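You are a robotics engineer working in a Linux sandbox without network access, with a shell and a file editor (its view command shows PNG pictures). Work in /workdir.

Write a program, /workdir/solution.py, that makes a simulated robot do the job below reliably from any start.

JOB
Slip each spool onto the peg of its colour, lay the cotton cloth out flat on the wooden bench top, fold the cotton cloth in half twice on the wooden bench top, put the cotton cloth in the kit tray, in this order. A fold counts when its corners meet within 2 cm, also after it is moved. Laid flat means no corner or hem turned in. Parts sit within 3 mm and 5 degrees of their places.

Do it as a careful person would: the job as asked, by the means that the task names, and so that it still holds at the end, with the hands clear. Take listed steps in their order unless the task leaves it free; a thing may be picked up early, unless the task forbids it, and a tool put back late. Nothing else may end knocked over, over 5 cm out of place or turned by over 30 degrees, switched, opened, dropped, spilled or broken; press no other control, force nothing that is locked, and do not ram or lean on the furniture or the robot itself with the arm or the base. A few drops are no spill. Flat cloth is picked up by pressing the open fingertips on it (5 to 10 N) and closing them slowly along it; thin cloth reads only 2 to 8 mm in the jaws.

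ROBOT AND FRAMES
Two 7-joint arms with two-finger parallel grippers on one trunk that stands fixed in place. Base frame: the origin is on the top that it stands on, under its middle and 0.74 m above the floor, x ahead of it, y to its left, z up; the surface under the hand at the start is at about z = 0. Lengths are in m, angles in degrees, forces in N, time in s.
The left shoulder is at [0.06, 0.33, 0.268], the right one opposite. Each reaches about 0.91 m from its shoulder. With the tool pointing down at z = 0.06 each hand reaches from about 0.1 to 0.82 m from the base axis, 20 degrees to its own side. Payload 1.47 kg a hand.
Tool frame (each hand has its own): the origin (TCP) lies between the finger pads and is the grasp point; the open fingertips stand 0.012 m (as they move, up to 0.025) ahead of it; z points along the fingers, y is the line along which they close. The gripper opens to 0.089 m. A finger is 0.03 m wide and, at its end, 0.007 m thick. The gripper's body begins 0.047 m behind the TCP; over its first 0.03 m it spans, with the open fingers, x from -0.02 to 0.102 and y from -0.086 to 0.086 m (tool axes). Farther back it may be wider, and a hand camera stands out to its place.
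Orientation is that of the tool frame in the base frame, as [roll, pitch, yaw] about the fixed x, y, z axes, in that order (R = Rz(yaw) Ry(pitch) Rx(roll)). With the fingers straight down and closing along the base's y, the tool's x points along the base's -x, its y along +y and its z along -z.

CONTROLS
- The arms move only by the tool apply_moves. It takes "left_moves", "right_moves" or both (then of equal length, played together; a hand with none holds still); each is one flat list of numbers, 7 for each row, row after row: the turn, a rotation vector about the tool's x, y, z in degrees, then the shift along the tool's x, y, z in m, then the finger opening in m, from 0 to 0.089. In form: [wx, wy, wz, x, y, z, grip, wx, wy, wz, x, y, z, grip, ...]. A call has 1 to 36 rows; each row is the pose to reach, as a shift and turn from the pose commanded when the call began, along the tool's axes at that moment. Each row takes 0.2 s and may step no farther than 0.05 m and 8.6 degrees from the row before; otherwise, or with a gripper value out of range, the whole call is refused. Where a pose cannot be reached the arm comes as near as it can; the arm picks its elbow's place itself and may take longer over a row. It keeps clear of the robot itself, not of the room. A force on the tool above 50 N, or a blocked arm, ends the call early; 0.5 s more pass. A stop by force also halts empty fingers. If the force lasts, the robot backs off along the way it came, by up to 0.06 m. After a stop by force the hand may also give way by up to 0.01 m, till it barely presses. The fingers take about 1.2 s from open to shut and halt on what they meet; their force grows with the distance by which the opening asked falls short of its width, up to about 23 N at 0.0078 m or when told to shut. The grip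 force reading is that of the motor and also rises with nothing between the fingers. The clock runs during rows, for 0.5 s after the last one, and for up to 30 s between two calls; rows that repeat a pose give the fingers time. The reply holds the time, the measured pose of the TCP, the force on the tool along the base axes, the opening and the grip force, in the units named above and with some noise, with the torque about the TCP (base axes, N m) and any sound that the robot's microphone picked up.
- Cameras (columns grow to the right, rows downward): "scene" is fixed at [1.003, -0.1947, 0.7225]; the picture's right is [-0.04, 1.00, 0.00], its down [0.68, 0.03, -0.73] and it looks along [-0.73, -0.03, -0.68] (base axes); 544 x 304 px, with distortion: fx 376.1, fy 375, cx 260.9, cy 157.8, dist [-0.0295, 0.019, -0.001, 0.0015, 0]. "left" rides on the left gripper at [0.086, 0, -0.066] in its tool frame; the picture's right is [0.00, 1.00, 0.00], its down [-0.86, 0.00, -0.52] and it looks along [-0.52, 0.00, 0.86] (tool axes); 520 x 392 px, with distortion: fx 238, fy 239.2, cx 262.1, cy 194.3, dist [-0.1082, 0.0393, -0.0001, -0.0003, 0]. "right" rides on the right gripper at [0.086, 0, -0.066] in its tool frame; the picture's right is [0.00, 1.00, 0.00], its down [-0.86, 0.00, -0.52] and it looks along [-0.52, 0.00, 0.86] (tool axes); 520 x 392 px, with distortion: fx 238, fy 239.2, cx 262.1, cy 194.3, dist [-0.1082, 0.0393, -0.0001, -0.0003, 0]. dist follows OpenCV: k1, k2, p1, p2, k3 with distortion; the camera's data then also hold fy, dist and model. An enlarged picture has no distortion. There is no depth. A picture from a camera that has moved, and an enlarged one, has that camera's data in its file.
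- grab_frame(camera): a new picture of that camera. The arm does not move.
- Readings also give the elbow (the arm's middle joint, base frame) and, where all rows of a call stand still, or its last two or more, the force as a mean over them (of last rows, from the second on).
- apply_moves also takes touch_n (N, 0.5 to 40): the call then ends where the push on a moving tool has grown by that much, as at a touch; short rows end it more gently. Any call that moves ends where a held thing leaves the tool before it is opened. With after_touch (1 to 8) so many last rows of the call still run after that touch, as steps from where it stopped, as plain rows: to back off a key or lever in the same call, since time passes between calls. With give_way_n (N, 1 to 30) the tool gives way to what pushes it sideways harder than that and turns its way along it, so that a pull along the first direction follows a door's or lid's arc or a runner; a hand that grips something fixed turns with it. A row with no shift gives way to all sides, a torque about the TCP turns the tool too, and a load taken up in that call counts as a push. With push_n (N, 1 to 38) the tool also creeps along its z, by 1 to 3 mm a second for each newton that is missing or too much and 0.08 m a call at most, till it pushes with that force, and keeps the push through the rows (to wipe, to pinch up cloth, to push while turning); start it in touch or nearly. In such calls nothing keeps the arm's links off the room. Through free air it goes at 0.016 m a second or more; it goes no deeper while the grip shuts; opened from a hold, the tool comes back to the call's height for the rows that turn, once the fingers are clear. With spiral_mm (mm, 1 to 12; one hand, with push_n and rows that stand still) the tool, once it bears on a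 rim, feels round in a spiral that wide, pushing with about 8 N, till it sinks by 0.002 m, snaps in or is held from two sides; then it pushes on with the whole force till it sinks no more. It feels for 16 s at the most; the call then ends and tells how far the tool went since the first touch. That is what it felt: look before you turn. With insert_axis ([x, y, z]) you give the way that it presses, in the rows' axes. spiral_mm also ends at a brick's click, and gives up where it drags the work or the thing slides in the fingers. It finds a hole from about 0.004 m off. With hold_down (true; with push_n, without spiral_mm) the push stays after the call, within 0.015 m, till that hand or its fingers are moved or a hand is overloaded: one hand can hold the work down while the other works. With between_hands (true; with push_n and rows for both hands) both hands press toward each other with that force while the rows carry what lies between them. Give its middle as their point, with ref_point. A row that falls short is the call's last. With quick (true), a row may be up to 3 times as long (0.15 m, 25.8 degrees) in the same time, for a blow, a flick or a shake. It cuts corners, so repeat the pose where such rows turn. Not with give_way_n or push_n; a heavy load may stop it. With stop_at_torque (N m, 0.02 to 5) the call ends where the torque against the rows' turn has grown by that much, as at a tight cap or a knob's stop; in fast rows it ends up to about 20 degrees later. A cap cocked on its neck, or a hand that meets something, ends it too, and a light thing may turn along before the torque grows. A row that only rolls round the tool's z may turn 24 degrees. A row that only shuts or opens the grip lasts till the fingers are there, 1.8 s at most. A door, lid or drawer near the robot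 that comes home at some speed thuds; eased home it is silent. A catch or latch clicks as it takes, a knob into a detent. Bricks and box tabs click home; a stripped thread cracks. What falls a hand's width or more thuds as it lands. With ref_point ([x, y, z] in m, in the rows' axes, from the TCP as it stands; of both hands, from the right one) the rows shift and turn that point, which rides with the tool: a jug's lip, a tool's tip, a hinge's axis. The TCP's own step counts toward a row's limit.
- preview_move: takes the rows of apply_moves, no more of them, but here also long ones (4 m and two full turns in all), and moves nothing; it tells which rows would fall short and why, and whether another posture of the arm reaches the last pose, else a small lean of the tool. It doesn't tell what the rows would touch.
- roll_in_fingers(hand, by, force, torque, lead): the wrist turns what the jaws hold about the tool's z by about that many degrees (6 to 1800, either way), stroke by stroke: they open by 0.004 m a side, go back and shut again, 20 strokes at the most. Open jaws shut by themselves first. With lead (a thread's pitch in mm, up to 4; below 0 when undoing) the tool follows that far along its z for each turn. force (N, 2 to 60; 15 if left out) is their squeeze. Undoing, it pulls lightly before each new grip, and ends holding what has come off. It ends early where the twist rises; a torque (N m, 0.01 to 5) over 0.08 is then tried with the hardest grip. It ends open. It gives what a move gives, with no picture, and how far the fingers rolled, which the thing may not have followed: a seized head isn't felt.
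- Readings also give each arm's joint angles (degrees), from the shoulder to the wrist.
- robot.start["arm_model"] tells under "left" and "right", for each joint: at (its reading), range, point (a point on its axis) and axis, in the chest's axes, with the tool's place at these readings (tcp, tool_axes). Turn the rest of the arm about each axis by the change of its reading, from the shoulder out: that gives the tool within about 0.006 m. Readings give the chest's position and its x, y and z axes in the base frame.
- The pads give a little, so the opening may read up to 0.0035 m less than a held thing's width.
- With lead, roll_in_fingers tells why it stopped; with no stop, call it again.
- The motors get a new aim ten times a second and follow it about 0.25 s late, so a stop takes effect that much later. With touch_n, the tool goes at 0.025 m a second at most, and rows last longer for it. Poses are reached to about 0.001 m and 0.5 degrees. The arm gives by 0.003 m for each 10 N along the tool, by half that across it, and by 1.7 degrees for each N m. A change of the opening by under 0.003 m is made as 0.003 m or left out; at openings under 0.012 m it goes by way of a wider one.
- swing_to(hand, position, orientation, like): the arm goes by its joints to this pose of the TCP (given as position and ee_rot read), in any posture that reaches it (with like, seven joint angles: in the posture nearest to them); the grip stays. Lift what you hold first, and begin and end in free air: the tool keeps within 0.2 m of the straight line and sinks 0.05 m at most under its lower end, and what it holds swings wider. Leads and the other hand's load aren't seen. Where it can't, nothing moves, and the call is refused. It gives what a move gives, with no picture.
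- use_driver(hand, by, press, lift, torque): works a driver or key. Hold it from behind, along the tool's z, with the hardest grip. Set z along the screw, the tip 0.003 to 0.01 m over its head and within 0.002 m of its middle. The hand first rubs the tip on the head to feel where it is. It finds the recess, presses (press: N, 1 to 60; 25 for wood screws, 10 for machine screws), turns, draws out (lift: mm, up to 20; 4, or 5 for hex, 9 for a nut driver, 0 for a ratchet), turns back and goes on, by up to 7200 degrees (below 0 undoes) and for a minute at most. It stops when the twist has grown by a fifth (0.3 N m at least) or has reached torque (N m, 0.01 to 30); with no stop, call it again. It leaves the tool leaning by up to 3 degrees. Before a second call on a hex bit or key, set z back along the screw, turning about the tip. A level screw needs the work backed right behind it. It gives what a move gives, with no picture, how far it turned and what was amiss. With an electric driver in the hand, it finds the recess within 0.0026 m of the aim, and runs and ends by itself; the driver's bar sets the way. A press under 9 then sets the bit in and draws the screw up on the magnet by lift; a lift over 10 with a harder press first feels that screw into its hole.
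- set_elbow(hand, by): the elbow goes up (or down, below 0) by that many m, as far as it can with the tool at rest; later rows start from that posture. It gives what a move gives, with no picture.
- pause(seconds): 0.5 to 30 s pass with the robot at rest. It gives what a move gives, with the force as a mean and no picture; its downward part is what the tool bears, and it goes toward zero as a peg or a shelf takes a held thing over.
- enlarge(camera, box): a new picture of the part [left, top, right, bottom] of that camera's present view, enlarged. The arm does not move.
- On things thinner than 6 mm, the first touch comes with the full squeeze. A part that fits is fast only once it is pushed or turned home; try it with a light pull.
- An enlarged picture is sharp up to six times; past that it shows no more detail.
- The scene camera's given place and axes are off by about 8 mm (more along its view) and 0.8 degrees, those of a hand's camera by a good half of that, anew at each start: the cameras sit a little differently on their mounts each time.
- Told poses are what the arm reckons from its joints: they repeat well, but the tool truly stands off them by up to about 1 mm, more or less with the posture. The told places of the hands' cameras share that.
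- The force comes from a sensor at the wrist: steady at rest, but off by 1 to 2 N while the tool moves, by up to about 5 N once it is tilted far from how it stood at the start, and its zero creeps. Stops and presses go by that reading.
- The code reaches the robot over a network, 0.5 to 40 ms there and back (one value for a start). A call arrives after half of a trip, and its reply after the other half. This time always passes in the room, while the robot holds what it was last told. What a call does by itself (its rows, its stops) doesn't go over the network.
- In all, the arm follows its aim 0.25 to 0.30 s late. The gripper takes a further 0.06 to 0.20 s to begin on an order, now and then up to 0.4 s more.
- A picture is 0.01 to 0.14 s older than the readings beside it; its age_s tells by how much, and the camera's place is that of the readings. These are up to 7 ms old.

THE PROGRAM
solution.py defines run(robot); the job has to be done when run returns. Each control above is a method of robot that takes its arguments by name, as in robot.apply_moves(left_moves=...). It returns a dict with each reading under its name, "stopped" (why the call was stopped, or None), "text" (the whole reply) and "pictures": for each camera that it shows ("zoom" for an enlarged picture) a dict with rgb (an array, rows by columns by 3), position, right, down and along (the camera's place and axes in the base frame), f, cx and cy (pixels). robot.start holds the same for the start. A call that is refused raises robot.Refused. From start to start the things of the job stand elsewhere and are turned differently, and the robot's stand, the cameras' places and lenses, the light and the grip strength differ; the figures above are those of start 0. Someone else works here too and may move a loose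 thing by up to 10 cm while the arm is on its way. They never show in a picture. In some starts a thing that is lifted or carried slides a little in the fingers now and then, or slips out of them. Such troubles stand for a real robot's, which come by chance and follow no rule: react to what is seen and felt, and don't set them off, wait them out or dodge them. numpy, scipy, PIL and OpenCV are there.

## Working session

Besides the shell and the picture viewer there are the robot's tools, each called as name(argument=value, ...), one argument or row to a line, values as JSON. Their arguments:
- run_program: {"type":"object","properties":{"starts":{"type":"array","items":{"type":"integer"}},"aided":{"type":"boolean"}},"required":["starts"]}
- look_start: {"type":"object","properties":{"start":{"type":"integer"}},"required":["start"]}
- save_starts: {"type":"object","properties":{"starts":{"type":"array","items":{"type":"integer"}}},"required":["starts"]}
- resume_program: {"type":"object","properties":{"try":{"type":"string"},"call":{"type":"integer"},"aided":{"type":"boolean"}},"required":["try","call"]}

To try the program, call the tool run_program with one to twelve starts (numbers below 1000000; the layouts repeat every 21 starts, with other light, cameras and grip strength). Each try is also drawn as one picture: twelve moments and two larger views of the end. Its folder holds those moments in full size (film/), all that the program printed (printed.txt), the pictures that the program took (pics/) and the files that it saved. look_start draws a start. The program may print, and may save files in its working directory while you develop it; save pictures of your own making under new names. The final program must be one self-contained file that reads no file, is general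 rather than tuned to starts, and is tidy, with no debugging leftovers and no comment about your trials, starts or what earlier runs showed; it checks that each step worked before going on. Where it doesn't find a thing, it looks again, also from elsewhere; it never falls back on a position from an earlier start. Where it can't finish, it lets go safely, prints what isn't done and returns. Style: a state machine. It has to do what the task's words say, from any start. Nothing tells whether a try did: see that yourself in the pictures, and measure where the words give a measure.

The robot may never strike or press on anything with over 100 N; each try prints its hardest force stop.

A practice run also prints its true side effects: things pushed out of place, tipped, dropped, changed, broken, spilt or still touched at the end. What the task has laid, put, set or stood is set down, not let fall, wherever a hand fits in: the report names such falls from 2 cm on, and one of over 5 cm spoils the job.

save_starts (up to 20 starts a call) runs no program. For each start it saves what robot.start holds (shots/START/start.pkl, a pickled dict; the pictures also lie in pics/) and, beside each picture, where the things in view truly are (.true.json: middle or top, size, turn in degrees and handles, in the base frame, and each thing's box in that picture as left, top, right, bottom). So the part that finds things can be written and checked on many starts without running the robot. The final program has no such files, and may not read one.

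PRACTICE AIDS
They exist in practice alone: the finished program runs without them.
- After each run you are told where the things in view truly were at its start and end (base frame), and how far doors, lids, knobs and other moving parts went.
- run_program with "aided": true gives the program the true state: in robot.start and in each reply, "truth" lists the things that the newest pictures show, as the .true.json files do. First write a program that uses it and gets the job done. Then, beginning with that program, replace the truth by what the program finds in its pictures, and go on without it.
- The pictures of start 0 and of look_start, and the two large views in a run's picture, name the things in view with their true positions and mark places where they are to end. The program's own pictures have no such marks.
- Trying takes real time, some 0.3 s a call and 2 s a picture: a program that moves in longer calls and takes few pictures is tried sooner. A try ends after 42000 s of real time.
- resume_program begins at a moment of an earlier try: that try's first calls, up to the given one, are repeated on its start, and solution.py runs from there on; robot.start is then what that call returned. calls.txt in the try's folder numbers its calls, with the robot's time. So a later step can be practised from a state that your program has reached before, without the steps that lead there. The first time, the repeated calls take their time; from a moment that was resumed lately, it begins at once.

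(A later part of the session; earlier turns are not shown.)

```bash
cd /workdir; cat src/a_*.py
```

```text
"""Spools onto their pegs; cloth laid flat, folded twice and put in the kit tray."""
import collections
import contextlib
import copy
import itertools

import cv2
import numpy as np
from scipy import ndimage, optimize, spatial
from scipy.spatial.transform import Rotation

HANDS = ('left', 'right')
SIDE = {'left': 1, 'right': -1}
OTHER = {'left': 'right', 'right': 'left'}
OPEN = 0.089
DOWN = np.diag([-1.0, 1.0, -1.0])


# ---------------------------------------------------------------- small geometry

def unit(v):
    v = np.asarray(v, float)
    return v / max(np.linalg.norm(v), 1e-12)


def perp(v):
    return np.array([-v[1], v[0]])


def bearing(v):
    return float(np.degrees(np.arctan2(v[1], v[0])))


def towards(angle):
    return np.array([np.cos(np.radians(angle)), np.sin(np.radians(angle))])


def wrap(angle):
    return (angle + 180.0) % 360.0 - 180.0


def dist(a, b):
    return float(np.linalg.norm(np.asarray(a) - np.asarray(b)))


def turn_between(a, b):
    return float(np.degrees(np.arccos(np.clip((np.trace(a.T @ b) - 1) / 2, -1, 1))))


def tool_axes(yaw, lean_x=0.0, lean_y=0.0):
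    """Fingers down, the hand camera looking towards `yaw`; then the fingers lean towards x and y."""
    lean, turn = Rotation.from_rotvec([[lean_y, -lean_x, 0], [0, 0, yaw]], degrees=True).as_matrix()
    return lean @ turn @ DOWN


def finger_reach(grip):
    """How far the fingertips stand ahead of the TCP at this opening."""
    return 0.0245 - 0.0125 * np.clip((grip - 0.035) / 0.054, 0, 1) ** 1.6


def fingertips(pose):
    """From the TCP to the middle between the fingertips, at the height of their lowest edge."""
    rot = tool_axes(*pose[3:6])
    return finger_reach(pose[6]) * rot[:, 2] - [0, 0, 0.012 * abs(rot[2, 0]) + (pose[6] / 2 + 0.006) * abs(rot[2, 1])]


def at_height(way, z, **more):
    return dict(way, tip=[*way['tip'][:2], z], **more)


class Trouble(Exception):
    """A step did not go as planned; the state machine looks again and decides anew."""


# ---------------------------------------------------------------- the arms

class Arm:
    """Kinematics of one arm, and its shape as a set of balls."""
    LINKS = [.065, .065, .07, .055, .055, .055, .065, .06, .05, .05, .05, .055, .05, .06]
    BODY = np.array([[0, 0, -.19, .048], [0, .04, -.165, .028], [0, .018, -.135, .04], [0, -.018, -.135, .04], [0, .022, -.09, .034],
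                     [0, -.022, -.09, .034], [-.028, 0, -.11, .034], [.093, 0, -.073, .025], [.06, 0, -.1, .022]])
    FINGERS = np.array([[i * x, j * y, z, r] for i in (1, -1) for j in (1, -1)
                        for x, y, z, r in ((.009, .003, -.006, .009), (.008, .008, -.02, .012), (.004, .014, -.038, .016), (.001, .02, -.06, .022))])
    RADII = np.r_[LINKS, BODY[:, 3], FINGERS[:, 3]]
    HAND, PALM = slice(14, None), slice(14, 23)
    LENGTH = 0.247
    WRIST_BEND = -8, 124

    def __init__(self, hand, model, chest):
        self.hand = hand
        self.at = np.array(model['at'])
        self.low, self.high = np.array(model['range']).T
        self.axis = np.array([unit(a) for a in model['axis']])
        self.point = np.array(model['point']) + chest
        self.tcp = np.array(model['tcp']) + chest
        self.tool = Rotation.from_matrix(np.array(model['tool_axes']).T).as_matrix()
        self.base = self.point[0, :2]

    def forward(self, q):
        turns = Rotation.from_rotvec(self.axis * (q - self.at)[:, None], degrees=True).as_matrix()
        rot, shift, points, axes = np.eye(3), np.zeros(3), [], []
        for turn, axis, point in zip(turns, self.axis, self.point):
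            points.append(rot @ point + shift)
            axes.append(rot @ axis)
            shift = shift + rot @ (point - turn @ point)
            rot = rot @ turn
        return np.array(points), np.array(axes), rot @ self.tcp + shift, rot @ self.tool

    def inverse(self, q, position, rot, steps=12, free=1.0):
        """The joints that reach the pose with the least motion from q, or None. `free` is zero for joints that are to stay."""
        q = np.array(q, float)
        for _ in range(steps):
            points, axes, here, now = self.forward(q)
            error = np.r_[position - here, 0.3 * Rotation.from_matrix(rot @ now.T).as_rotvec()]
            if np.linalg.norm(error) < 5e-4:
                return q
            jac = np.vstack([np.cross(axes, position - points).T, 0.3 * axes.T]) * free
            step = np.degrees(jac.T @ np.linalg.solve(jac @ jac.T + 1e-5 * np.eye(6), error))
            q += step * min(1.0, 20 / np.abs(step).max())
        return None

    def excess(self, q, margin=True):
        """How far each joint is outside its range; with a margin, outside the range in which it moves easily."""
        low, high = self.low + 4 * margin, self.high - 4 * margin
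        if margin:
            low[5], high[5] = self.WRIST_BEND
        return np.maximum(low - q, q - high)

    def balls(self, q, grip):
        points, axes, tcp, rot = self.forward(q)
        shoulder, upper, elbow, wrist = points[0], points[2], points[3], points[4]
        bend = wrist + axes[4] * ((elbow - wrist) @ axes[4])
        top = tcp + rot[:, 2] * ((wrist - tcp) @ rot[:, 2])
        links = [shoulder * [1, 1, 0.2], shoulder * [1, 1, 0.6], shoulder,
                 0.67 * shoulder + 0.33 * upper, 0.33 * shoulder + 0.67 * upper, upper, elbow, bend,
                 0.75 * bend + 0.25 * wrist, 0.5 * (bend + wrist), 0.25 * bend + 0.75 * wrist, wrist, top,
                 elbow + 0.09 * SIDE[self.hand] * axes[3]]
        fingers = self.FINGERS[:, :3] + np.sign(self.FINGERS[:, :3]) * [0, grip / 2, 0] + [0, 0, finger_reach(grip)]
        hand = np.vstack([self.BODY[:, :3] * [1, SIDE[self.hand], 1], fingers])
        return np.vstack([links, tcp + hand @ rot.T])

    def azimuth(self, position):
        return bearing(position[:2] - self.base)

    def ease(self, pose, recline):
        """Leans the tool so that the arm is not stretched out, nor its upper part reclined by more than this."""
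        pose = pose.copy()
        for _ in range(30):
            along = tool_axes(*pose[3:6])[:, 2]
            top = pose[:3] - self.LENGTH * along - self.point[0]
            out = unit(top[:2])
            wrist = np.array([np.linalg.norm(top[:2]), top[2]]) - 0.076 * unit([-along[2], along[:2] @ out])
            span = np.linalg.norm(wrist)
            opening = np.arccos(np.clip((span ** 2 - 0.0347) / (0.5954 * span), -1, 1))
            back = np.degrees(np.arctan2(wrist[1], wrist[0]) + opening) - 79.8
            if span > 0.632:
                pose[4:6] += 2 * out
            elif back > recline or span < 0.146:
                pose[4:6] -= 2 * out
            else:
                break
        return pose


class Rig:
    """Moves the two arms through waypoints, after playing each path through on the arm model.

    A pose is [x, y, z, yaw, lean_x, lean_y, opening]. A waypoint is a dict of what changes:
    p (place), tip (place of the fingertips), z, by (shift), yaw, lean, grip; rows and step slow it down; ease lets the tool lean.
    """
    REAR_LIMIT = -0.175
    RACK_FRONT = 0.08
    ELBOW_SWAY = 0.14
    SWING_HEIGHT = 0.16
    POLE = np.array([[0.0, 0.0, z, r] for z, r in [(.04, .06), (.1, .06)] + [(z, .03) for z in np.arange(.15, .9, .04)]])

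    def __init__(self, robot):
        self.robot = robot
        self.now = robot.start
        chest = np.array(self.now['chest position'])
        self.arm = {h: Arm(h, self.now['arm_model'][h], chest) for h in HANDS}
        self.grip = {h: min(self.width(h), OPEN) for h in HANDS}
        self.front, self.right_edge = 0.75, -0.47
        self.things = self.POLE
        self.barred = []

    def call(self, control, **arguments):
        try:
            reply = getattr(self.robot, control)(**arguments)
        except self.robot.Refused as refusal:
            raise Trouble(f'{control} was refused: {refusal}')
        if 'left_position' in reply:
            self.now = reply
        return reply

    def position(self, hand):
        return np.array(self.now[hand + '_position'], float)

    def axes(self, hand):
        return Rotation.from_euler('xyz', self.now[hand + '_ee_rot'], degrees=True).as_matrix()

    def joints(self, hand):
        return np.array(self.now[hand + '_joint angles'], float)

    def width(self, hand):
        return self.now[hand + '_width']

    def empty(self, hand):
        """Whether the fingers are shut on nothing."""
        return self.grip[hand] < 0.004 and self.width(hand) < 0.001

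    def pose(self, hand):
        rot = self.axes(hand)
        lean = unit(rot[:2, 2]) * np.degrees(np.arccos(np.clip(-rot[2, 2], -1, 1)))
        upright = DOWN @ tool_axes(0, *lean).T @ rot @ DOWN
        return np.array([*self.position(hand), bearing(upright[:, 0]), *lean, self.grip[hand]])

    def state(self):
        return {h: (self.pose(h), self.joints(h)) for h in HANDS}

    def _next_pose(self, hand, pose, way, recline):
        arm, goal = self.arm[hand], pose.copy()
        aim = np.add(way.get('p', way.get('tip', goal[:3])), way.get('by', 0.0))
        aim[2] = way.get('z', aim[2])
        goal[4:6] = way.get('lean', goal[4:6])
        goal[6] = way.get('grip', goal[6])
        goal[3] += wrap(way.get('yaw', goal[3]) - goal[3])
        for _ in range(2 if way.get('ease') else 0):
            goal[:3] = aim - ('tip' in way) * fingertips(goal)
            goal = arm.ease(goal, recline)
        goal[:3] = aim - ('tip' in way) * fingertips(goal)
        return goal

    def pose_at(self, hand, way, recline=29):
        """The pose at a waypoint, whatever the pose before it."""
        return self._next_pose(hand, np.r_[self.pose(hand)[:4], 0, 0, self.grip[hand]], way, recline)

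    def gap(self, balls):
        """How far the arms are from each other, from the bench and what stands on it, from the wall and rack behind, and from swaying out."""
        radii = Arm.RADII
        apart = spatial.distance.cdist(balls['left'], balls['right']) - radii[:, None] - radii - 0.012
        apart[Arm.HAND, Arm.HAND] += 0.012
        gaps = [apart.min()]
        beside = np.maximum(balls['right'][:, :2] - [self.RACK_FRONT, self.right_edge - 0.015], 0)
        gaps.append((np.linalg.norm(beside, axis=1) - radii).min())
        for own in balls.values():
            gaps.append((own[:, 0] - radii).min() - self.REAR_LIMIT)
            gaps.append((np.linalg.norm(np.maximum(own[Arm.PALM, ::2] - [self.front, 0], 0), axis=1) - radii[Arm.PALM]).min())
            gaps.append(self.ELBOW_SWAY - abs((own[5, :2] - own[2, :2]) @ perp(unit(own[11, :2] - own[2, :2]))))
            gaps.append((spatial.distance.cdist(own, self.things[:, :3]) - radii[:, None] - self.things[:, 3]).min())
            gaps.append((np.linalg.norm(own[Arm.HAND, None] - own[:3], axis=2) - radii[Arm.HAND, None] - radii[:3]).min() + 0.015)
        return min(gaps)

    def plan(self, ways, state=None, margin=True):
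        """Rows for the hands and the state after them, or None if the path cannot be followed safely.

        Paths are chosen with a margin, so that small errors in the state do not bar them later.
        """
        ways = {h: [w] if isinstance(w, dict) else w for h, w in ways.items()}
        eased = any(way.get('ease') for own in ways.values() for way in own)
        for recline in (29, 21, 12) if eased else (29,):
            planned = self._play(ways, dict(state or self.state()), recline, margin)
            if planned:
                return planned
        return None

    def _play(self, ways, state, recline, margin, step=0.047, turn=7.7):
        balls = {h: self.arm[h].balls(state[h][1], state[h][0][6]) for h in HANDS}
        least = min(0.0, self.gap(balls) - 0.004) - (0 if margin else 0.008)
        slack = {h: np.maximum(self.arm[h].excess(state[h][1], margin) + 2, 0) for h in ways}
        rows = {h: [] for h in ways}
        for index in range(max(map(len, ways.values()))):
            legs, count = {}, 1
            for hand, own in ways.items():
                way = own[index] if index < len(own) else {}
                pose = state[hand][0]
                change = self._next_pose(hand, pose, way, recline) - pose
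                swept = 10 * turn_between(*(tool_axes(*(pose + t * change)[3:6]) for t in (0.45, 0.55)))
                count = max(count, way.get('rows', 1), int(np.ceil(swept / turn)),
                            int(np.ceil(np.linalg.norm(change[:3]) / way.get('step', step))))
                legs[hand] = pose, change
            for k in range(1, count + 1):
                for hand, (pose, change) in legs.items():
                    row = pose + change * k / count
                    rows[hand].append(row)
                    if k % 2 == 0 or k == count:
                        q = self.arm[hand].inverse(state[hand][1], row[:3], tool_axes(*row[3:6]))
                        if q is None or np.any(self.arm[hand].excess(q, margin) > slack[hand]):
                            return None
                        state[hand] = row, q
                        balls[hand] = self.arm[hand].balls(q, row[6])
                if (k % 2 == 0 or k == count) and self.gap(balls) < least:
                    return None
        return rows, state

    def can(self, *stages, state=None):
        """The state after these stages of waypoints, or None."""
        state = state or self.state()
        for ways in stages:
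            planned = self.plan(ways, state)
            if planned is None:
                return None
            state = planned[1]
        return state

    def move(self, ways, **options):
        """Follows the waypoints, going on if a thing reported lost is still held. Returns why the motion was stopped, or None."""
        planned = self.plan(ways) or self.plan(ways, margin=False)
        if planned is None:
            raise Trouble('no safe path')
        rows, alarms = {hand: np.array(own) for hand, own in planned[0].items()}, 0
        while any(map(len, rows.values())):
            stopped, done = self._send({hand: own[:36] for hand, own in rows.items()}, options), 36
            if stopped:
                alarms += 1
                if 'left the tool' not in stopped or alarms > 3 or any(map(self.empty, rows)):
                    return stopped
                done = sum(np.linalg.norm(own[:36, :3] - self.position(hand), axis=1) for hand, own in rows.items()).argmin()
            rows = {hand: own[done:] for hand, own in rows.items()}
        return None

    def _send(self, rows, options):
        moves = {}
        for hand, own in rows.items():
            rot, here, flat = self.axes(hand), self.position(hand), []
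            for row in own:
                flat += [*Rotation.from_matrix(rot.T @ tool_axes(*row[3:6])).as_rotvec(degrees=True),
                         *(rot.T @ (row[:3] - here)), np.clip(row[6], 0, OPEN)]
            moves[hand + '_moves'] = [round(float(x), 5) for x in flat]
        stopped = self.call('apply_moves', **moves, **options)['stopped']
        for hand, own in rows.items():
            self.grip[hand] = min(self.width(hand), OPEN) if stopped and own[-1][6] > 0.01 else own[-1][6]
        if not stopped and 'push_n' not in options and any(dist(self.position(hand), own[-1][:3]) > 0.015 for hand, own in rows.items()):
            return 'the arm fell short'
        return stopped

    def go(self, ways, **options):
        stopped = self.move(ways, **options)
        if stopped:
            raise Trouble(stopped)

    def open(self, hands, grip):
        self._send({hand: np.array([[*self.pose(hand)[:6], grip]] * 2) for hand in hands}, {})

    def posture(self, hand, pose):
        """Joints for the pose with the elbow up, or None."""
        arm = self.arm[hand]
        wrist = pose[:3] - Arm.LENGTH * tool_axes(*pose[3:6])[:, 2]
        azimuth = arm.azimuth(wrist)
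        q = [-SIDE[hand] * azimuth, -15, 0, 125, 0, 65, 0]
        for share in np.linspace(1, 0, 1 + int(np.linalg.norm(pose[4:6]) / 25), endpoint=False)[::-1]:
            rot = tool_axes(azimuth + 180, *(share * pose[4:6]))
            q = arm.inverse(q, wrist + Arm.LENGTH * rot[:, 2], rot, steps=25, free=np.arange(7) != 2)
            if q is None:
                return None
        q[6] = wrap(q[6] + SIDE[hand] * (pose[3] - azimuth - 180))
        return q if np.all(arm.excess(q) < 0) else None

    def gap_in(self, state):
        return self.gap({h: self.arm[h].balls(q, pose[6]) for h, (pose, q) in state.items()})

    def stance(self, ways, spare=0.0):
        """The state with the hands at these waypoints and the elbows up, or None if that is not safe."""
        for recline in (29, 21, 12) if any(way.get('ease') for way in ways.values()) else (29,):
            state = self.state()
            for hand, way in ways.items():
                pose = self.pose_at(hand, way, recline)
                state[hand] = pose, self.posture(hand, pose)
            if all(q is not None for _, q in state.values()) and self.gap_in(state) >= spare:
                return state
        return None

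    def _swung(self, swings, state):
        """The state after these swings, given as (hand, pose, joints), or None if one of them is not safe."""
        state = dict(state)
        least = min(0.0, self.gap_in(state) - 0.004)
        for hand, pose, last in swings:
            if any(hand == other and np.abs(last - q).max() < 4 for other, q in self.barred):
                return None
            first = state[hand][1]
            for share in np.linspace(0.1, 1, 10):
                state[hand] = pose, first + share * (last - first)
                if self.gap_in(state) < least:
                    return None
        return state

    def swing(self, hand, pose, q):
        """Returns whether the robot found a way there; where it did not, it is not asked again."""
        orientation = Rotation.from_matrix(tool_axes(*pose[3:6])).as_euler('xyz', degrees=True)
        try:
            reply = self.call('swing_to', hand=hand, position=pose[:3].tolist(), orientation=orientation.tolist(), like=q.tolist())
        except Trouble:
            self.barred.append((hand, q))
            return False
        if reply['stopped']:
            raise Trouble(reply['stopped'])
        return True

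    def _lifts(self, hands, z):
        """Stages that take those of the hands up that are lower than z, and the state after them."""
        stages, state = [], self.state()
        for hand in hands:
            if state[hand][0][2] < z - 0.01:
                outward = 0.04 * towards(self.arm[hand].azimuth(state[hand][0]))
                for more in ({}, dict(lean=(0, 0)), dict(by=[*-outward, 0]), dict(by=[*outward, 0])):
                    stage = {hand: dict(z=z, ease=True, **more)}
                    after = self.can(stage, state=state)
                    if after:
                        stages, state = stages + [stage], after
                        break
        return stages, state

    def rise(self, hands, z):
        for stage in self._lifts(hands, z)[0]:
            self.go(stage)

    def reach(self, ways, *stages):
        """Takes empty hands through free air to these waypoints, elbows up, if the stages can follow. Returns whether it did."""
        goal = self.stance(ways)
        if not goal or not self.can(*stages, state=goal):
            return False
        final = {h: dict(p=goal[h][0][:3], yaw=goal[h][0][3], lean=goal[h][0][4:6], grip=goal[h][0][6]) for h in ways}
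        after = self.can(final)
        if not (after and all(np.abs(after[h][1] - goal[h][1]).max() < 14 for h in ways) and self.can(*stages, state=after)):
            route = self._route(final, stages)
            if route is None:
                return False
            self.rise(final, self.SWING_HEIGHT)
            if not all(self.swing(*swing) for swing in route):
                return self.reach(ways, *stages)
        final = {h: way for h, way in final.items() if dist(self.position(h), way['p']) > 0.003 or abs(self.grip[h] - way['grip']) > 0.002
                 or turn_between(self.axes(h), tool_axes(way['yaw'], *way['lean'])) > 2}
        if final:
            self.go(final)
        return True

    def _route(self, final, stages):
        """Swings that end near these waypoints, if need be by way of a roomy pose in front of the arm, or None."""
        state = self._lifts(final, self.SWING_HEIGHT)[1]
        roomy = {h: np.array([0.52, 0.33 * SIDE[h], 0.28, 180, 0, 0, self.grip[h]]) for h in final}
        for back in (0.0, 0.06, -0.06):
            near = self.stance({h: dict(way, by=[*(-back * towards(self.arm[h].azimuth(way['p']))), 0], z=max(way['p'][2], self.SWING_HEIGHT),
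                                        ease=way['p'][2] < self.SWING_HEIGHT) for h, way in final.items()})
            if not near or not self.can(final, *stages, state=near):
                continue
            moving = [h for h in final if np.abs(state[h][1] - near[h][1]).max() > 3]
            moving.sort(key=lambda h: -dist(near[h][0][:2], self.arm[OTHER[h]].base))
            for count, order in itertools.product(range(len(moving) + 1), itertools.permutations(moving)):
                for detour in itertools.permutations(moving, count):
                    route = [(h, roomy[h], self.posture(h, roomy[h])) for h in detour] + [(h, *near[h]) for h in order]
                    if self._swung(route, state):
                        return route
        return None
```

```bash
cd /workdir; cat src/b_*.py src/c_*.py
```

```text
# ---------------------------------------------------------------- pictures

class View:
    """A picture with the place of its camera. Its colours are scaled so that the bench's wood is (1, 1, 1).

    `fix` is the mounting error of the camera: a shift and a rotation vector in the frame of the tool.
    """

    def __init__(self, picture, tool, wood, fix=np.zeros(6)):
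        self.picture, self.tool, self.wood = picture, tool, wood
        self.rgb = ((picture['rgb'] + 4.0) / wood).astype(np.float32)
        turn = tool @ Rotation.from_rotvec(fix[3:]).as_matrix() @ tool.T
        self.position = np.array(picture['position']) + tool @ fix[:3]
        self.axes = turn @ np.array([picture['right'], picture['down'], picture['along']], float).T
        self.matrix = np.array([[picture['f'], 0, picture['cx']], [0, picture.get('fy', picture['f']), picture['cy']], [0, 0, 1.0]])
        self.lens = np.array(picture.get('dist', np.zeros(5)), float)

    def placed(self, position, axes):
        other = copy.copy(self)
        other.position, other.axes = position, axes
        return other

    def refixed(self, fix):
        plain = np.array([self.picture[k] for k in ('right', 'down', 'along')], float).T
        return self.placed(self.picture['position'] + self.tool @ fix[:3],
                           self.tool @ Rotation.from_rotvec(fix[3:]).as_matrix() @ self.tool.T @ plain)

    def project(self, points):
        seen = (np.asarray(points, float) - self.position) @ self.axes
        flat = seen[..., :2] / np.maximum(seen[..., 2:], 1e-3)
        x, y = np.moveaxis(np.clip(flat, -2, 2), -1, 0)
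        k1, k2, p1, p2, k3 = self.lens
        r2 = x * x + y * y
        gain = 1 + r2 * (k1 + r2 * (k2 + r2 * k3))
        bent = np.stack([x * gain + 2 * p1 * x * y + p2 * (r2 + 2 * x * x), y * gain + p1 * (r2 + 2 * y * y) + 2 * p2 * x * y], -1)
        return bent * self.matrix.diagonal()[:2] + self.matrix[:2, 2]

    def ground(self, pixels):
        flat = cv2.undistortPoints(np.asarray(pixels, float).reshape(-1, 1, 2), self.matrix, self.lens)[:, 0]
        rays = np.c_[flat, np.ones(len(flat))] @ self.axes.T
        return self.position[:2] - rays[:, :2] * self.position[2] / np.minimum(rays[:, 2:], -1e-3)

    def middle(self):
        return self.ground([self.matrix[0, 2], 0.7 * self.matrix[1, 2]])[0]

    def sample(self, places, z):
        """The colours at these places (rows by columns by 2) and heights, and which of them are in the picture."""
        pixels = self.project(np.dstack([places, np.broadcast_to(z, places.shape[:2])])).astype(np.float32)
        inside = np.all((pixels > 2) & (pixels < np.array(self.rgb.shape[1::-1]) - 3), axis=-1)
        rgb = cv2.remap(self.rgb, pixels[..., 0], pixels[..., 1], cv2.INTER_CUBIC)
        return np.where(inside[..., None], np.maximum(rgb, 0.02), np.float32(1)), inside


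class Chart:
    """A raster over the bench: columns run along `heading`, rows along the direction 90 degrees to its left."""

    def __init__(self, centre, half, step, heading=0.0):
        self.centre, self.step = np.array(centre[:2], float), step
        self.axes = np.array([towards(heading), towards(heading + 90)])
        self.middle = np.round(np.broadcast_to(half, 2) / step)
        columns, rows = np.meshgrid(*(np.arange(2 * m + 1) for m in self.middle))
        self.points = self.place(np.stack([columns, rows], -1))

    def place(self, pixels):
        return self.centre + (np.asarray(pixels) - self.middle) * self.step @ self.axes

    def pixel(self, points):
        return (np.asarray(points) - self.centre) @ self.axes.T / self.step + self.middle

    def read(self, image, points):
        return ndimage.map_coordinates(image.astype(np.float32), np.moveaxis(self.pixel(points), -1, 0)[::-1], order=1)

    def ring_mean(self, image, inner, outer):
        span = np.arange(-int(outer / self.step), int(outer / self.step) + 1) * self.step
        radius = np.hypot(span, span[:, None])
        ring = (radius >= inner) & (radius <= outer)
        return cv2.filter2D(image.astype(np.float32), -1, ring / ring.sum())

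    def peaks(self, score, least, apart):
        best = (score > least) & (score == ndimage.maximum_filter(score, 2 * int(apart / self.step) + 1))
        found = []
        for point in self.points[best][np.argsort(-score[best])]:
            if all(dist(point, other) > apart for other in found):
                found.append(point)
        return found


def blur(image, sigma):
    return cv2.GaussianBlur(image.astype(np.float32), (0, 0), sigma)


def disc(radius):
    return cv2.getStructuringElement(cv2.MORPH_ELLIPSE, (2 * int(radius) + 1,) * 2)


def tint(rgb):
    return np.log(rgb[..., ::2] / rgb[..., 1:2])


def off_tint(rgb, wanted):
    return np.linalg.norm(tint(rgb) - wanted, axis=-1)


def is_wood(rgb):
    return (off_tint(rgb, (0, 0)) < 0.17) & (rgb[..., 1] > 0.4)


def wood_colour(rgb):
    """The colour of the wood in a raw picture, or None if there is too little of it."""
    red, green, blue = np.moveaxis(blur(rgb, 1.5), -1, 0)
    wood = (red > 1.12 * blue) & (red > 1.02 * green) & (red < 1.5 * green) & (blue > 0.5 * red) & (red > 70) & (red < 250)
    return np.median(rgb[wood], axis=0) + 4.0 if wood.mean() > 0.2 else None


def wood_grain(chart, view):
    """The fine pattern of the wood as seen on the bench's plane, and where there is wood."""
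    rgb, inside = view.sample(chart.points, 0.0)
    wood = cv2.erode((inside & is_wood(blur(rgb, 1))).astype(np.uint8), disc(2)).astype(np.float32)
    light = np.log(rgb[..., 1:].mean(-1))
    grain = (blur(light, 0.8) - blur(light * wood, 4) / (blur(wood, 4) + 1e-6)) * wood
    return np.clip(grain, -0.04, 0.04), wood > 0


def match_grain(chart, first, second, reach, size=14):
    """Patches of wood seen in both pictures: their places in each, and how firmly the grain pins them down."""
    (a, in_a), (b, in_b) = first, second
    both = cv2.blur((in_a & in_b).astype(np.float32), (2 * size + 1,) * 2)
    edge, found = size + reach, []
    for row, column in itertools.product(*(range(edge, length - edge, size) for length in a.shape)):
        if both[row, column] < 0.9:
            continue
        patch = a[row - size:row + size + 1, column - size:column + size + 1]
        score = cv2.matchTemplate(b[row - edge:row + edge + 1, column - edge:column + edge + 1], patch, cv2.TM_CCOEFF_NORMED)
        i, j = np.unravel_index(score.argmax(), score.shape)
        if score[i, j] < 0.55 or not (0 < i < 2 * reach and 0 < j < 2 * reach):
            continue
        s = score[i - 1:i + 2, j - 1:j + 2].astype(float)
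        cross = (s[2, 2] + s[0, 0] - s[2, 0] - s[0, 2]) / 4
        peak = -np.array([[s[1, 0] + s[1, 2] - 2 * s[1, 1], cross], [cross, s[0, 1] + s[2, 1] - 2 * s[1, 1]]])
        if np.linalg.eigvalsh(peak)[0] > 0.005:
            shift = np.linalg.solve(peak, [(s[1, 2] - s[1, 0]) / 2, (s[2, 1] - s[0, 1]) / 2]) + [j - reach, i - reach]
            found.append(([*chart.place([column, row]), 0], [*chart.place([column, row] + shift), 0],
                          np.linalg.cholesky(peak / (1.05 - s[1, 1])) / chart.step))
    return found


def calibrate(views, chart, bare):
    """The mounting error that makes the bare wood look the same in all views of a hand camera, or None."""
    fix = np.zeros(6)
    for reach in (12, 6, 3):
        now = [view.refixed(fix) for view in views]
        grains = [(grain, wood & bare) for grain, wood in (wood_grain(chart, view) for view in now)]
        pairs = []
        for i, j in itertools.combinations(range(len(views)), 2):
            found = match_grain(chart, grains[i], grains[j], reach)
            if found:
                here, there, firm = map(np.array, zip(*found))
                pairs.append((i, j, now[i].project(here), now[j].project(there), firm))
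        if not pairs:
            return None

        def misfit(guess):
            seen = [view.refixed(guess) for view in views]
            apart = [np.einsum('ni,nij->nj', seen[i].ground(a) - seen[j].ground(b), firm).ravel() for i, j, a, b, firm in pairs]
            return np.concatenate(apart + [guess / 0.04])

        for scale in (0.2 * reach, 0.05 * reach):
            fix = optimize.least_squares(misfit, fix, loss='cauchy', f_scale=scale, x_scale=0.01, ftol=1e-5).x
    return fix if np.sum(np.abs(misfit(fix)).reshape(-1, 2).max(1) < 0.4) > 60 else None


def bench_edges(views, chart):
    """The front and the right edge of the bench: beyond them, the wood of the floor shifts from view to view."""
    alike, power = 0.0, 0.0
    for (a, in_a), (b, in_b) in itertools.combinations([wood_grain(chart, view) for view in views], 2):
        alike, power = alike + a * b, power + (a * a + b * b) / 2 * (in_a & in_b)
    vote = np.where(power > 0, blur(alike, 2) / (blur(power, 2) + 1e-9) - 0.4, -0.02)
    front, right = vote.shape[1] - 1, 0
    for _ in range(2):
        front = np.cumsum(vote[right:].sum(0)).argmax()
        right = len(vote) - 1 - np.cumsum(vote[::-1, :front].sum(1)).argmax()
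    return chart.place([front, right]) + [-0.011, 0.015]


class Eyes:
    """The two hand cameras and the fixed one."""
    WOOD = np.array([205.0, 171.0, 140.0])

    def __init__(self, rig):
        self.rig = rig
        self.fix = {hand: np.zeros(6) for hand in HANDS}
        self.wood, self.mount = {}, {}

    def _view(self, hand, picture):
        wood = wood_colour(picture['rgb'])
        if wood is not None:
            self.wood[hand] = wood
        return View(picture, self.rig.axes(hand), self.wood.get(hand, self.WOOD), self.fix[hand])

    def scene(self):
        picture = self.rig.call('grab_frame', camera='scene')['pictures']['scene']
        wood = wood_colour(picture['rgb'])
        return View(picture, np.eye(3), self.WOOD if wood is None else wood)

    def wide(self, hand):
        view = self._view(hand, self.rig.call('grab_frame', camera=hand)['pictures'][hand])
        plain = view.refixed(np.zeros(6))
        self.mount[hand] = plain.placed(view.tool.T @ (plain.position - self.rig.position(hand)), view.tool.T @ plain.axes)
        return view

    def close(self, hand, centre, half, heights=(0.0,)):
        """An enlarged picture of what lies within `half` of this place."""
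        mount, tool = self.mount[hand], self.rig.axes(hand)
        camera = mount.placed(self.rig.position(hand) + tool @ mount.position, tool @ mount.axes)
        pixels = camera.project([[*(centre[:2] + half * towards(a)), z] for a in range(0, 360, 30) for z in heights])
        frame = np.array(mount.rgb.shape[1::-1])
        size = frame * np.clip((np.ptp(pixels, axis=0) / frame).max(), 0.17, 1.0)
        corner = np.clip((pixels.min(0) + pixels.max(0) - size) / 2, 0, frame - size)
        if size[0] > 0.85 * frame[0]:
            return self.wide(hand)
        box = [int(v) for v in (*corner, *(corner + size))]
        return self._view(hand, self.rig.call('enlarge', camera=hand, box=box)['pictures']['zoom'])


# ---------------------------------------------------------------- finding the tray and the spools

COLOURS = {'purple': (0.11, 0.72), 'green': (-0.62, -0.12), 'yellow': (0.01, -0.61), 'red': (0.62, 0.08)}
CREAM = (-0.1, 0.02)
TRAY_FLOOR, SPOOL_TOP = 0.006, 0.048
PEG_PITCH = 0.06


def fit_circle(chart, inner, centre, radius, slack):
    """The middle of a circle of about this radius within which `inner` is high."""
    rays = np.array([towards(a) for a in range(0, 360, 6)])
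    for reach in (slack, slack / 2):
        radii = radius + np.linspace(-reach, reach, 41)
        fall = -np.gradient(chart.read(inner, centre + rays[:, None] * radii[:, None]), axis=1)
        edge, terms = radii[fall.argmax(1)], np.c_[rays, np.ones(len(rays))]
        weight = sharp = np.clip(fall.max(1), 1e-6, np.median(fall.max(1)) + 1e-6)
        for _ in range(8):
            fit = np.linalg.lstsq(terms * weight[:, None], edge * weight, rcond=None)[0]
            weight = sharp / np.hypot(1, (terms @ fit - edge) / 0.0003)
        centre, radius = centre + fit[:2], fit[2]
    return centre


def find_spools(view, centre, half, z=SPOOL_TOP):
    """Upright spools with their top at this height: an even cream ring round a dark hole."""
    chart = Chart(centre, half, float(np.clip(half / 200, 0.0004, 0.0012)))
    rgb, inside = view.sample(chart.points, z)
    light = np.log(blur(rgb, 0.7).min(-1))
    ring = chart.ring_mean(light, 0.0075, 0.0135)
    rough = np.sqrt(np.maximum(chart.ring_mean(light ** 2, 0.0075, 0.0135) - ring ** 2, 0))
    cream = (off_tint(chart.ring_mean(rgb, 0.0075, 0.0135), CREAM) < 0.15) & (chart.ring_mean(inside, 0, 0.0135) > 0.99)
    score = np.minimum(ring - chart.ring_mean(light, 0, 0.004), 0.9) - 3 * rough
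    return [fit_circle(chart, -blur(np.exp(light), 1), point, 0.005, 0.0025) for point in chart.peaks(score * cream, 0.15, 0.02)]


def find_discs(view, centre, half):
    """The coloured discs at the feet of empty pegs, as (place, colour)."""
    chart = Chart(centre, half, float(np.clip(half / 150, 0.0005, 0.0015)))
    rgb = blur(view.sample(chart.points, TRAY_FLOOR + 0.001)[0], 1)
    found = []
    for colour, wanted in COLOURS.items():
        match = off_tint(rgb, wanted) < 0.3
        score = chart.ring_mean(match, 0, 0.018) - chart.ring_mean(match, 0.024, 0.03)
        for point in chart.peaks(score, 0.72, 0.03):
            found.append((fit_circle(chart, tint(rgb) @ unit(wanted), point, 0.021, 0.004), colour))
    return found


def twine_colour(view, spot):
    """The colour on the side of an upright spool that faces the camera, or None."""
    facing = bearing(view.position[:2] - spot)
    around = np.array([[spot + 0.014 * towards(facing + a) for a in range(-50, 51, 5)]] * 12)
    rgb = view.sample(around, np.linspace(TRAY_FLOOR + 0.006, SPOOL_TOP - 0.01, 12)[:, None])[0]
    shares = {colour: np.mean(off_tint(rgb, wanted) < 0.33) for colour, wanted in COLOURS.items()}
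    colour = max(shares, key=shares.get)
    return colour if shares[colour] > 0.3 else None


class Tray:
    """The kit tray, placed by its row of pegs. `across` points from the pegs to the large compartment."""

    def __init__(self, pegs, colours, across):
        self.pegs, self.colours = dict(zip(colours, pegs)), colours
        self.along = unit(pegs[-1] - pegs[0])
        self.across = perp(self.along) * np.sign(perp(self.along) @ across)
        self.row = np.mean(pegs, axis=0)
        self.centre = self.row + 0.1275 * self.across
        self.bay = self.row + 0.159 * self.across
        self.filled, self.loose = [], []

    def distance(self, points):
        """How far these points are outside the tray."""
        local = np.abs((np.asarray(points) - self.centre) @ np.array([self.along, self.across]).T)
        return np.linalg.norm(np.maximum(local - [0.131, 0.161], 0), axis=-1)

    def holds(self, points):
        """Whether all of these points are in the large compartment."""
        return np.abs((points - self.bay) @ np.array([self.along, self.across]).T).max() < 0.13

    def balls(self):
        """The rim and the spools on their pegs, as rows of place and radius."""
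        corners = self.centre + np.array([[1, 1], [-1, 1], [-1, -1], [1, -1]]) * [0.128, 0.158] @ [self.along, self.across]
        rim = np.vstack([np.linspace(a, b, 30, endpoint=False) for a, b in zip(corners, np.roll(corners, 1, axis=0))])
        return np.array([[*point, 0.014, 0.008] for point in rim] + [[*peg, 0.036, 0.02] for peg in self.pegs.values()])


def find_tray(view, centre, half, before=None):
    """The tray with its filled pegs and loose spools, or None. `before` tells the colours of pegs that are covered."""
    spools = find_spools(view, centre, half)
    marks = [(point, colour) for point, colour in find_discs(view, centre, half) if all(dist(point, s) > 0.012 for s in spools)]
    marks += [(point, None) for point in spools if before]
    best, most = None, 2.5
    for ((a, _), (b, _)), (i, j) in itertools.product(itertools.permutations(marks, 2), itertools.combinations(range(4), 2)):
        if abs(dist(a, b) - (j - i) * PEG_PITCH) > 0.01:
            continue
        slots = a + np.outer(np.arange(4) - i, (b - a) / (j - i))
        hits = {k: mark for k, slot in enumerate(slots) for mark in marks if dist(mark[0], slot) < 0.007}
        colours = before.colours if before else [colour for _, colour in hits.values()]
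        if len(set(colours)) < 4 or any(colour not in (None, colours[k]) for k, (_, colour) in hits.items()):
            continue
        step, first = np.polyfit(list(hits), [point for point, _ in hits.values()], 1)
        pegs = first + np.outer(np.arange(4) - 1.5, unit(step) * PEG_PITCH) + 1.5 * step
        loose = [s for s in spools if np.linalg.norm(pegs - s, axis=1).min() > 0.007]
        if before:
            side = perp(step) * np.sign(perp(before.along) @ before.across)
            worth = len(hits) - dist(pegs, list(before.pegs.values()))
        else:
            side, worth = sum((s - first for s in loose), np.zeros(2)), len(hits) * bool(loose)
        if worth > most:
            best, most = Tray(pegs, colours, side), worth
            best.filled, best.loose = [colours[k] for k, (_, colour) in hits.items() if colour is None], loose
    return best
```

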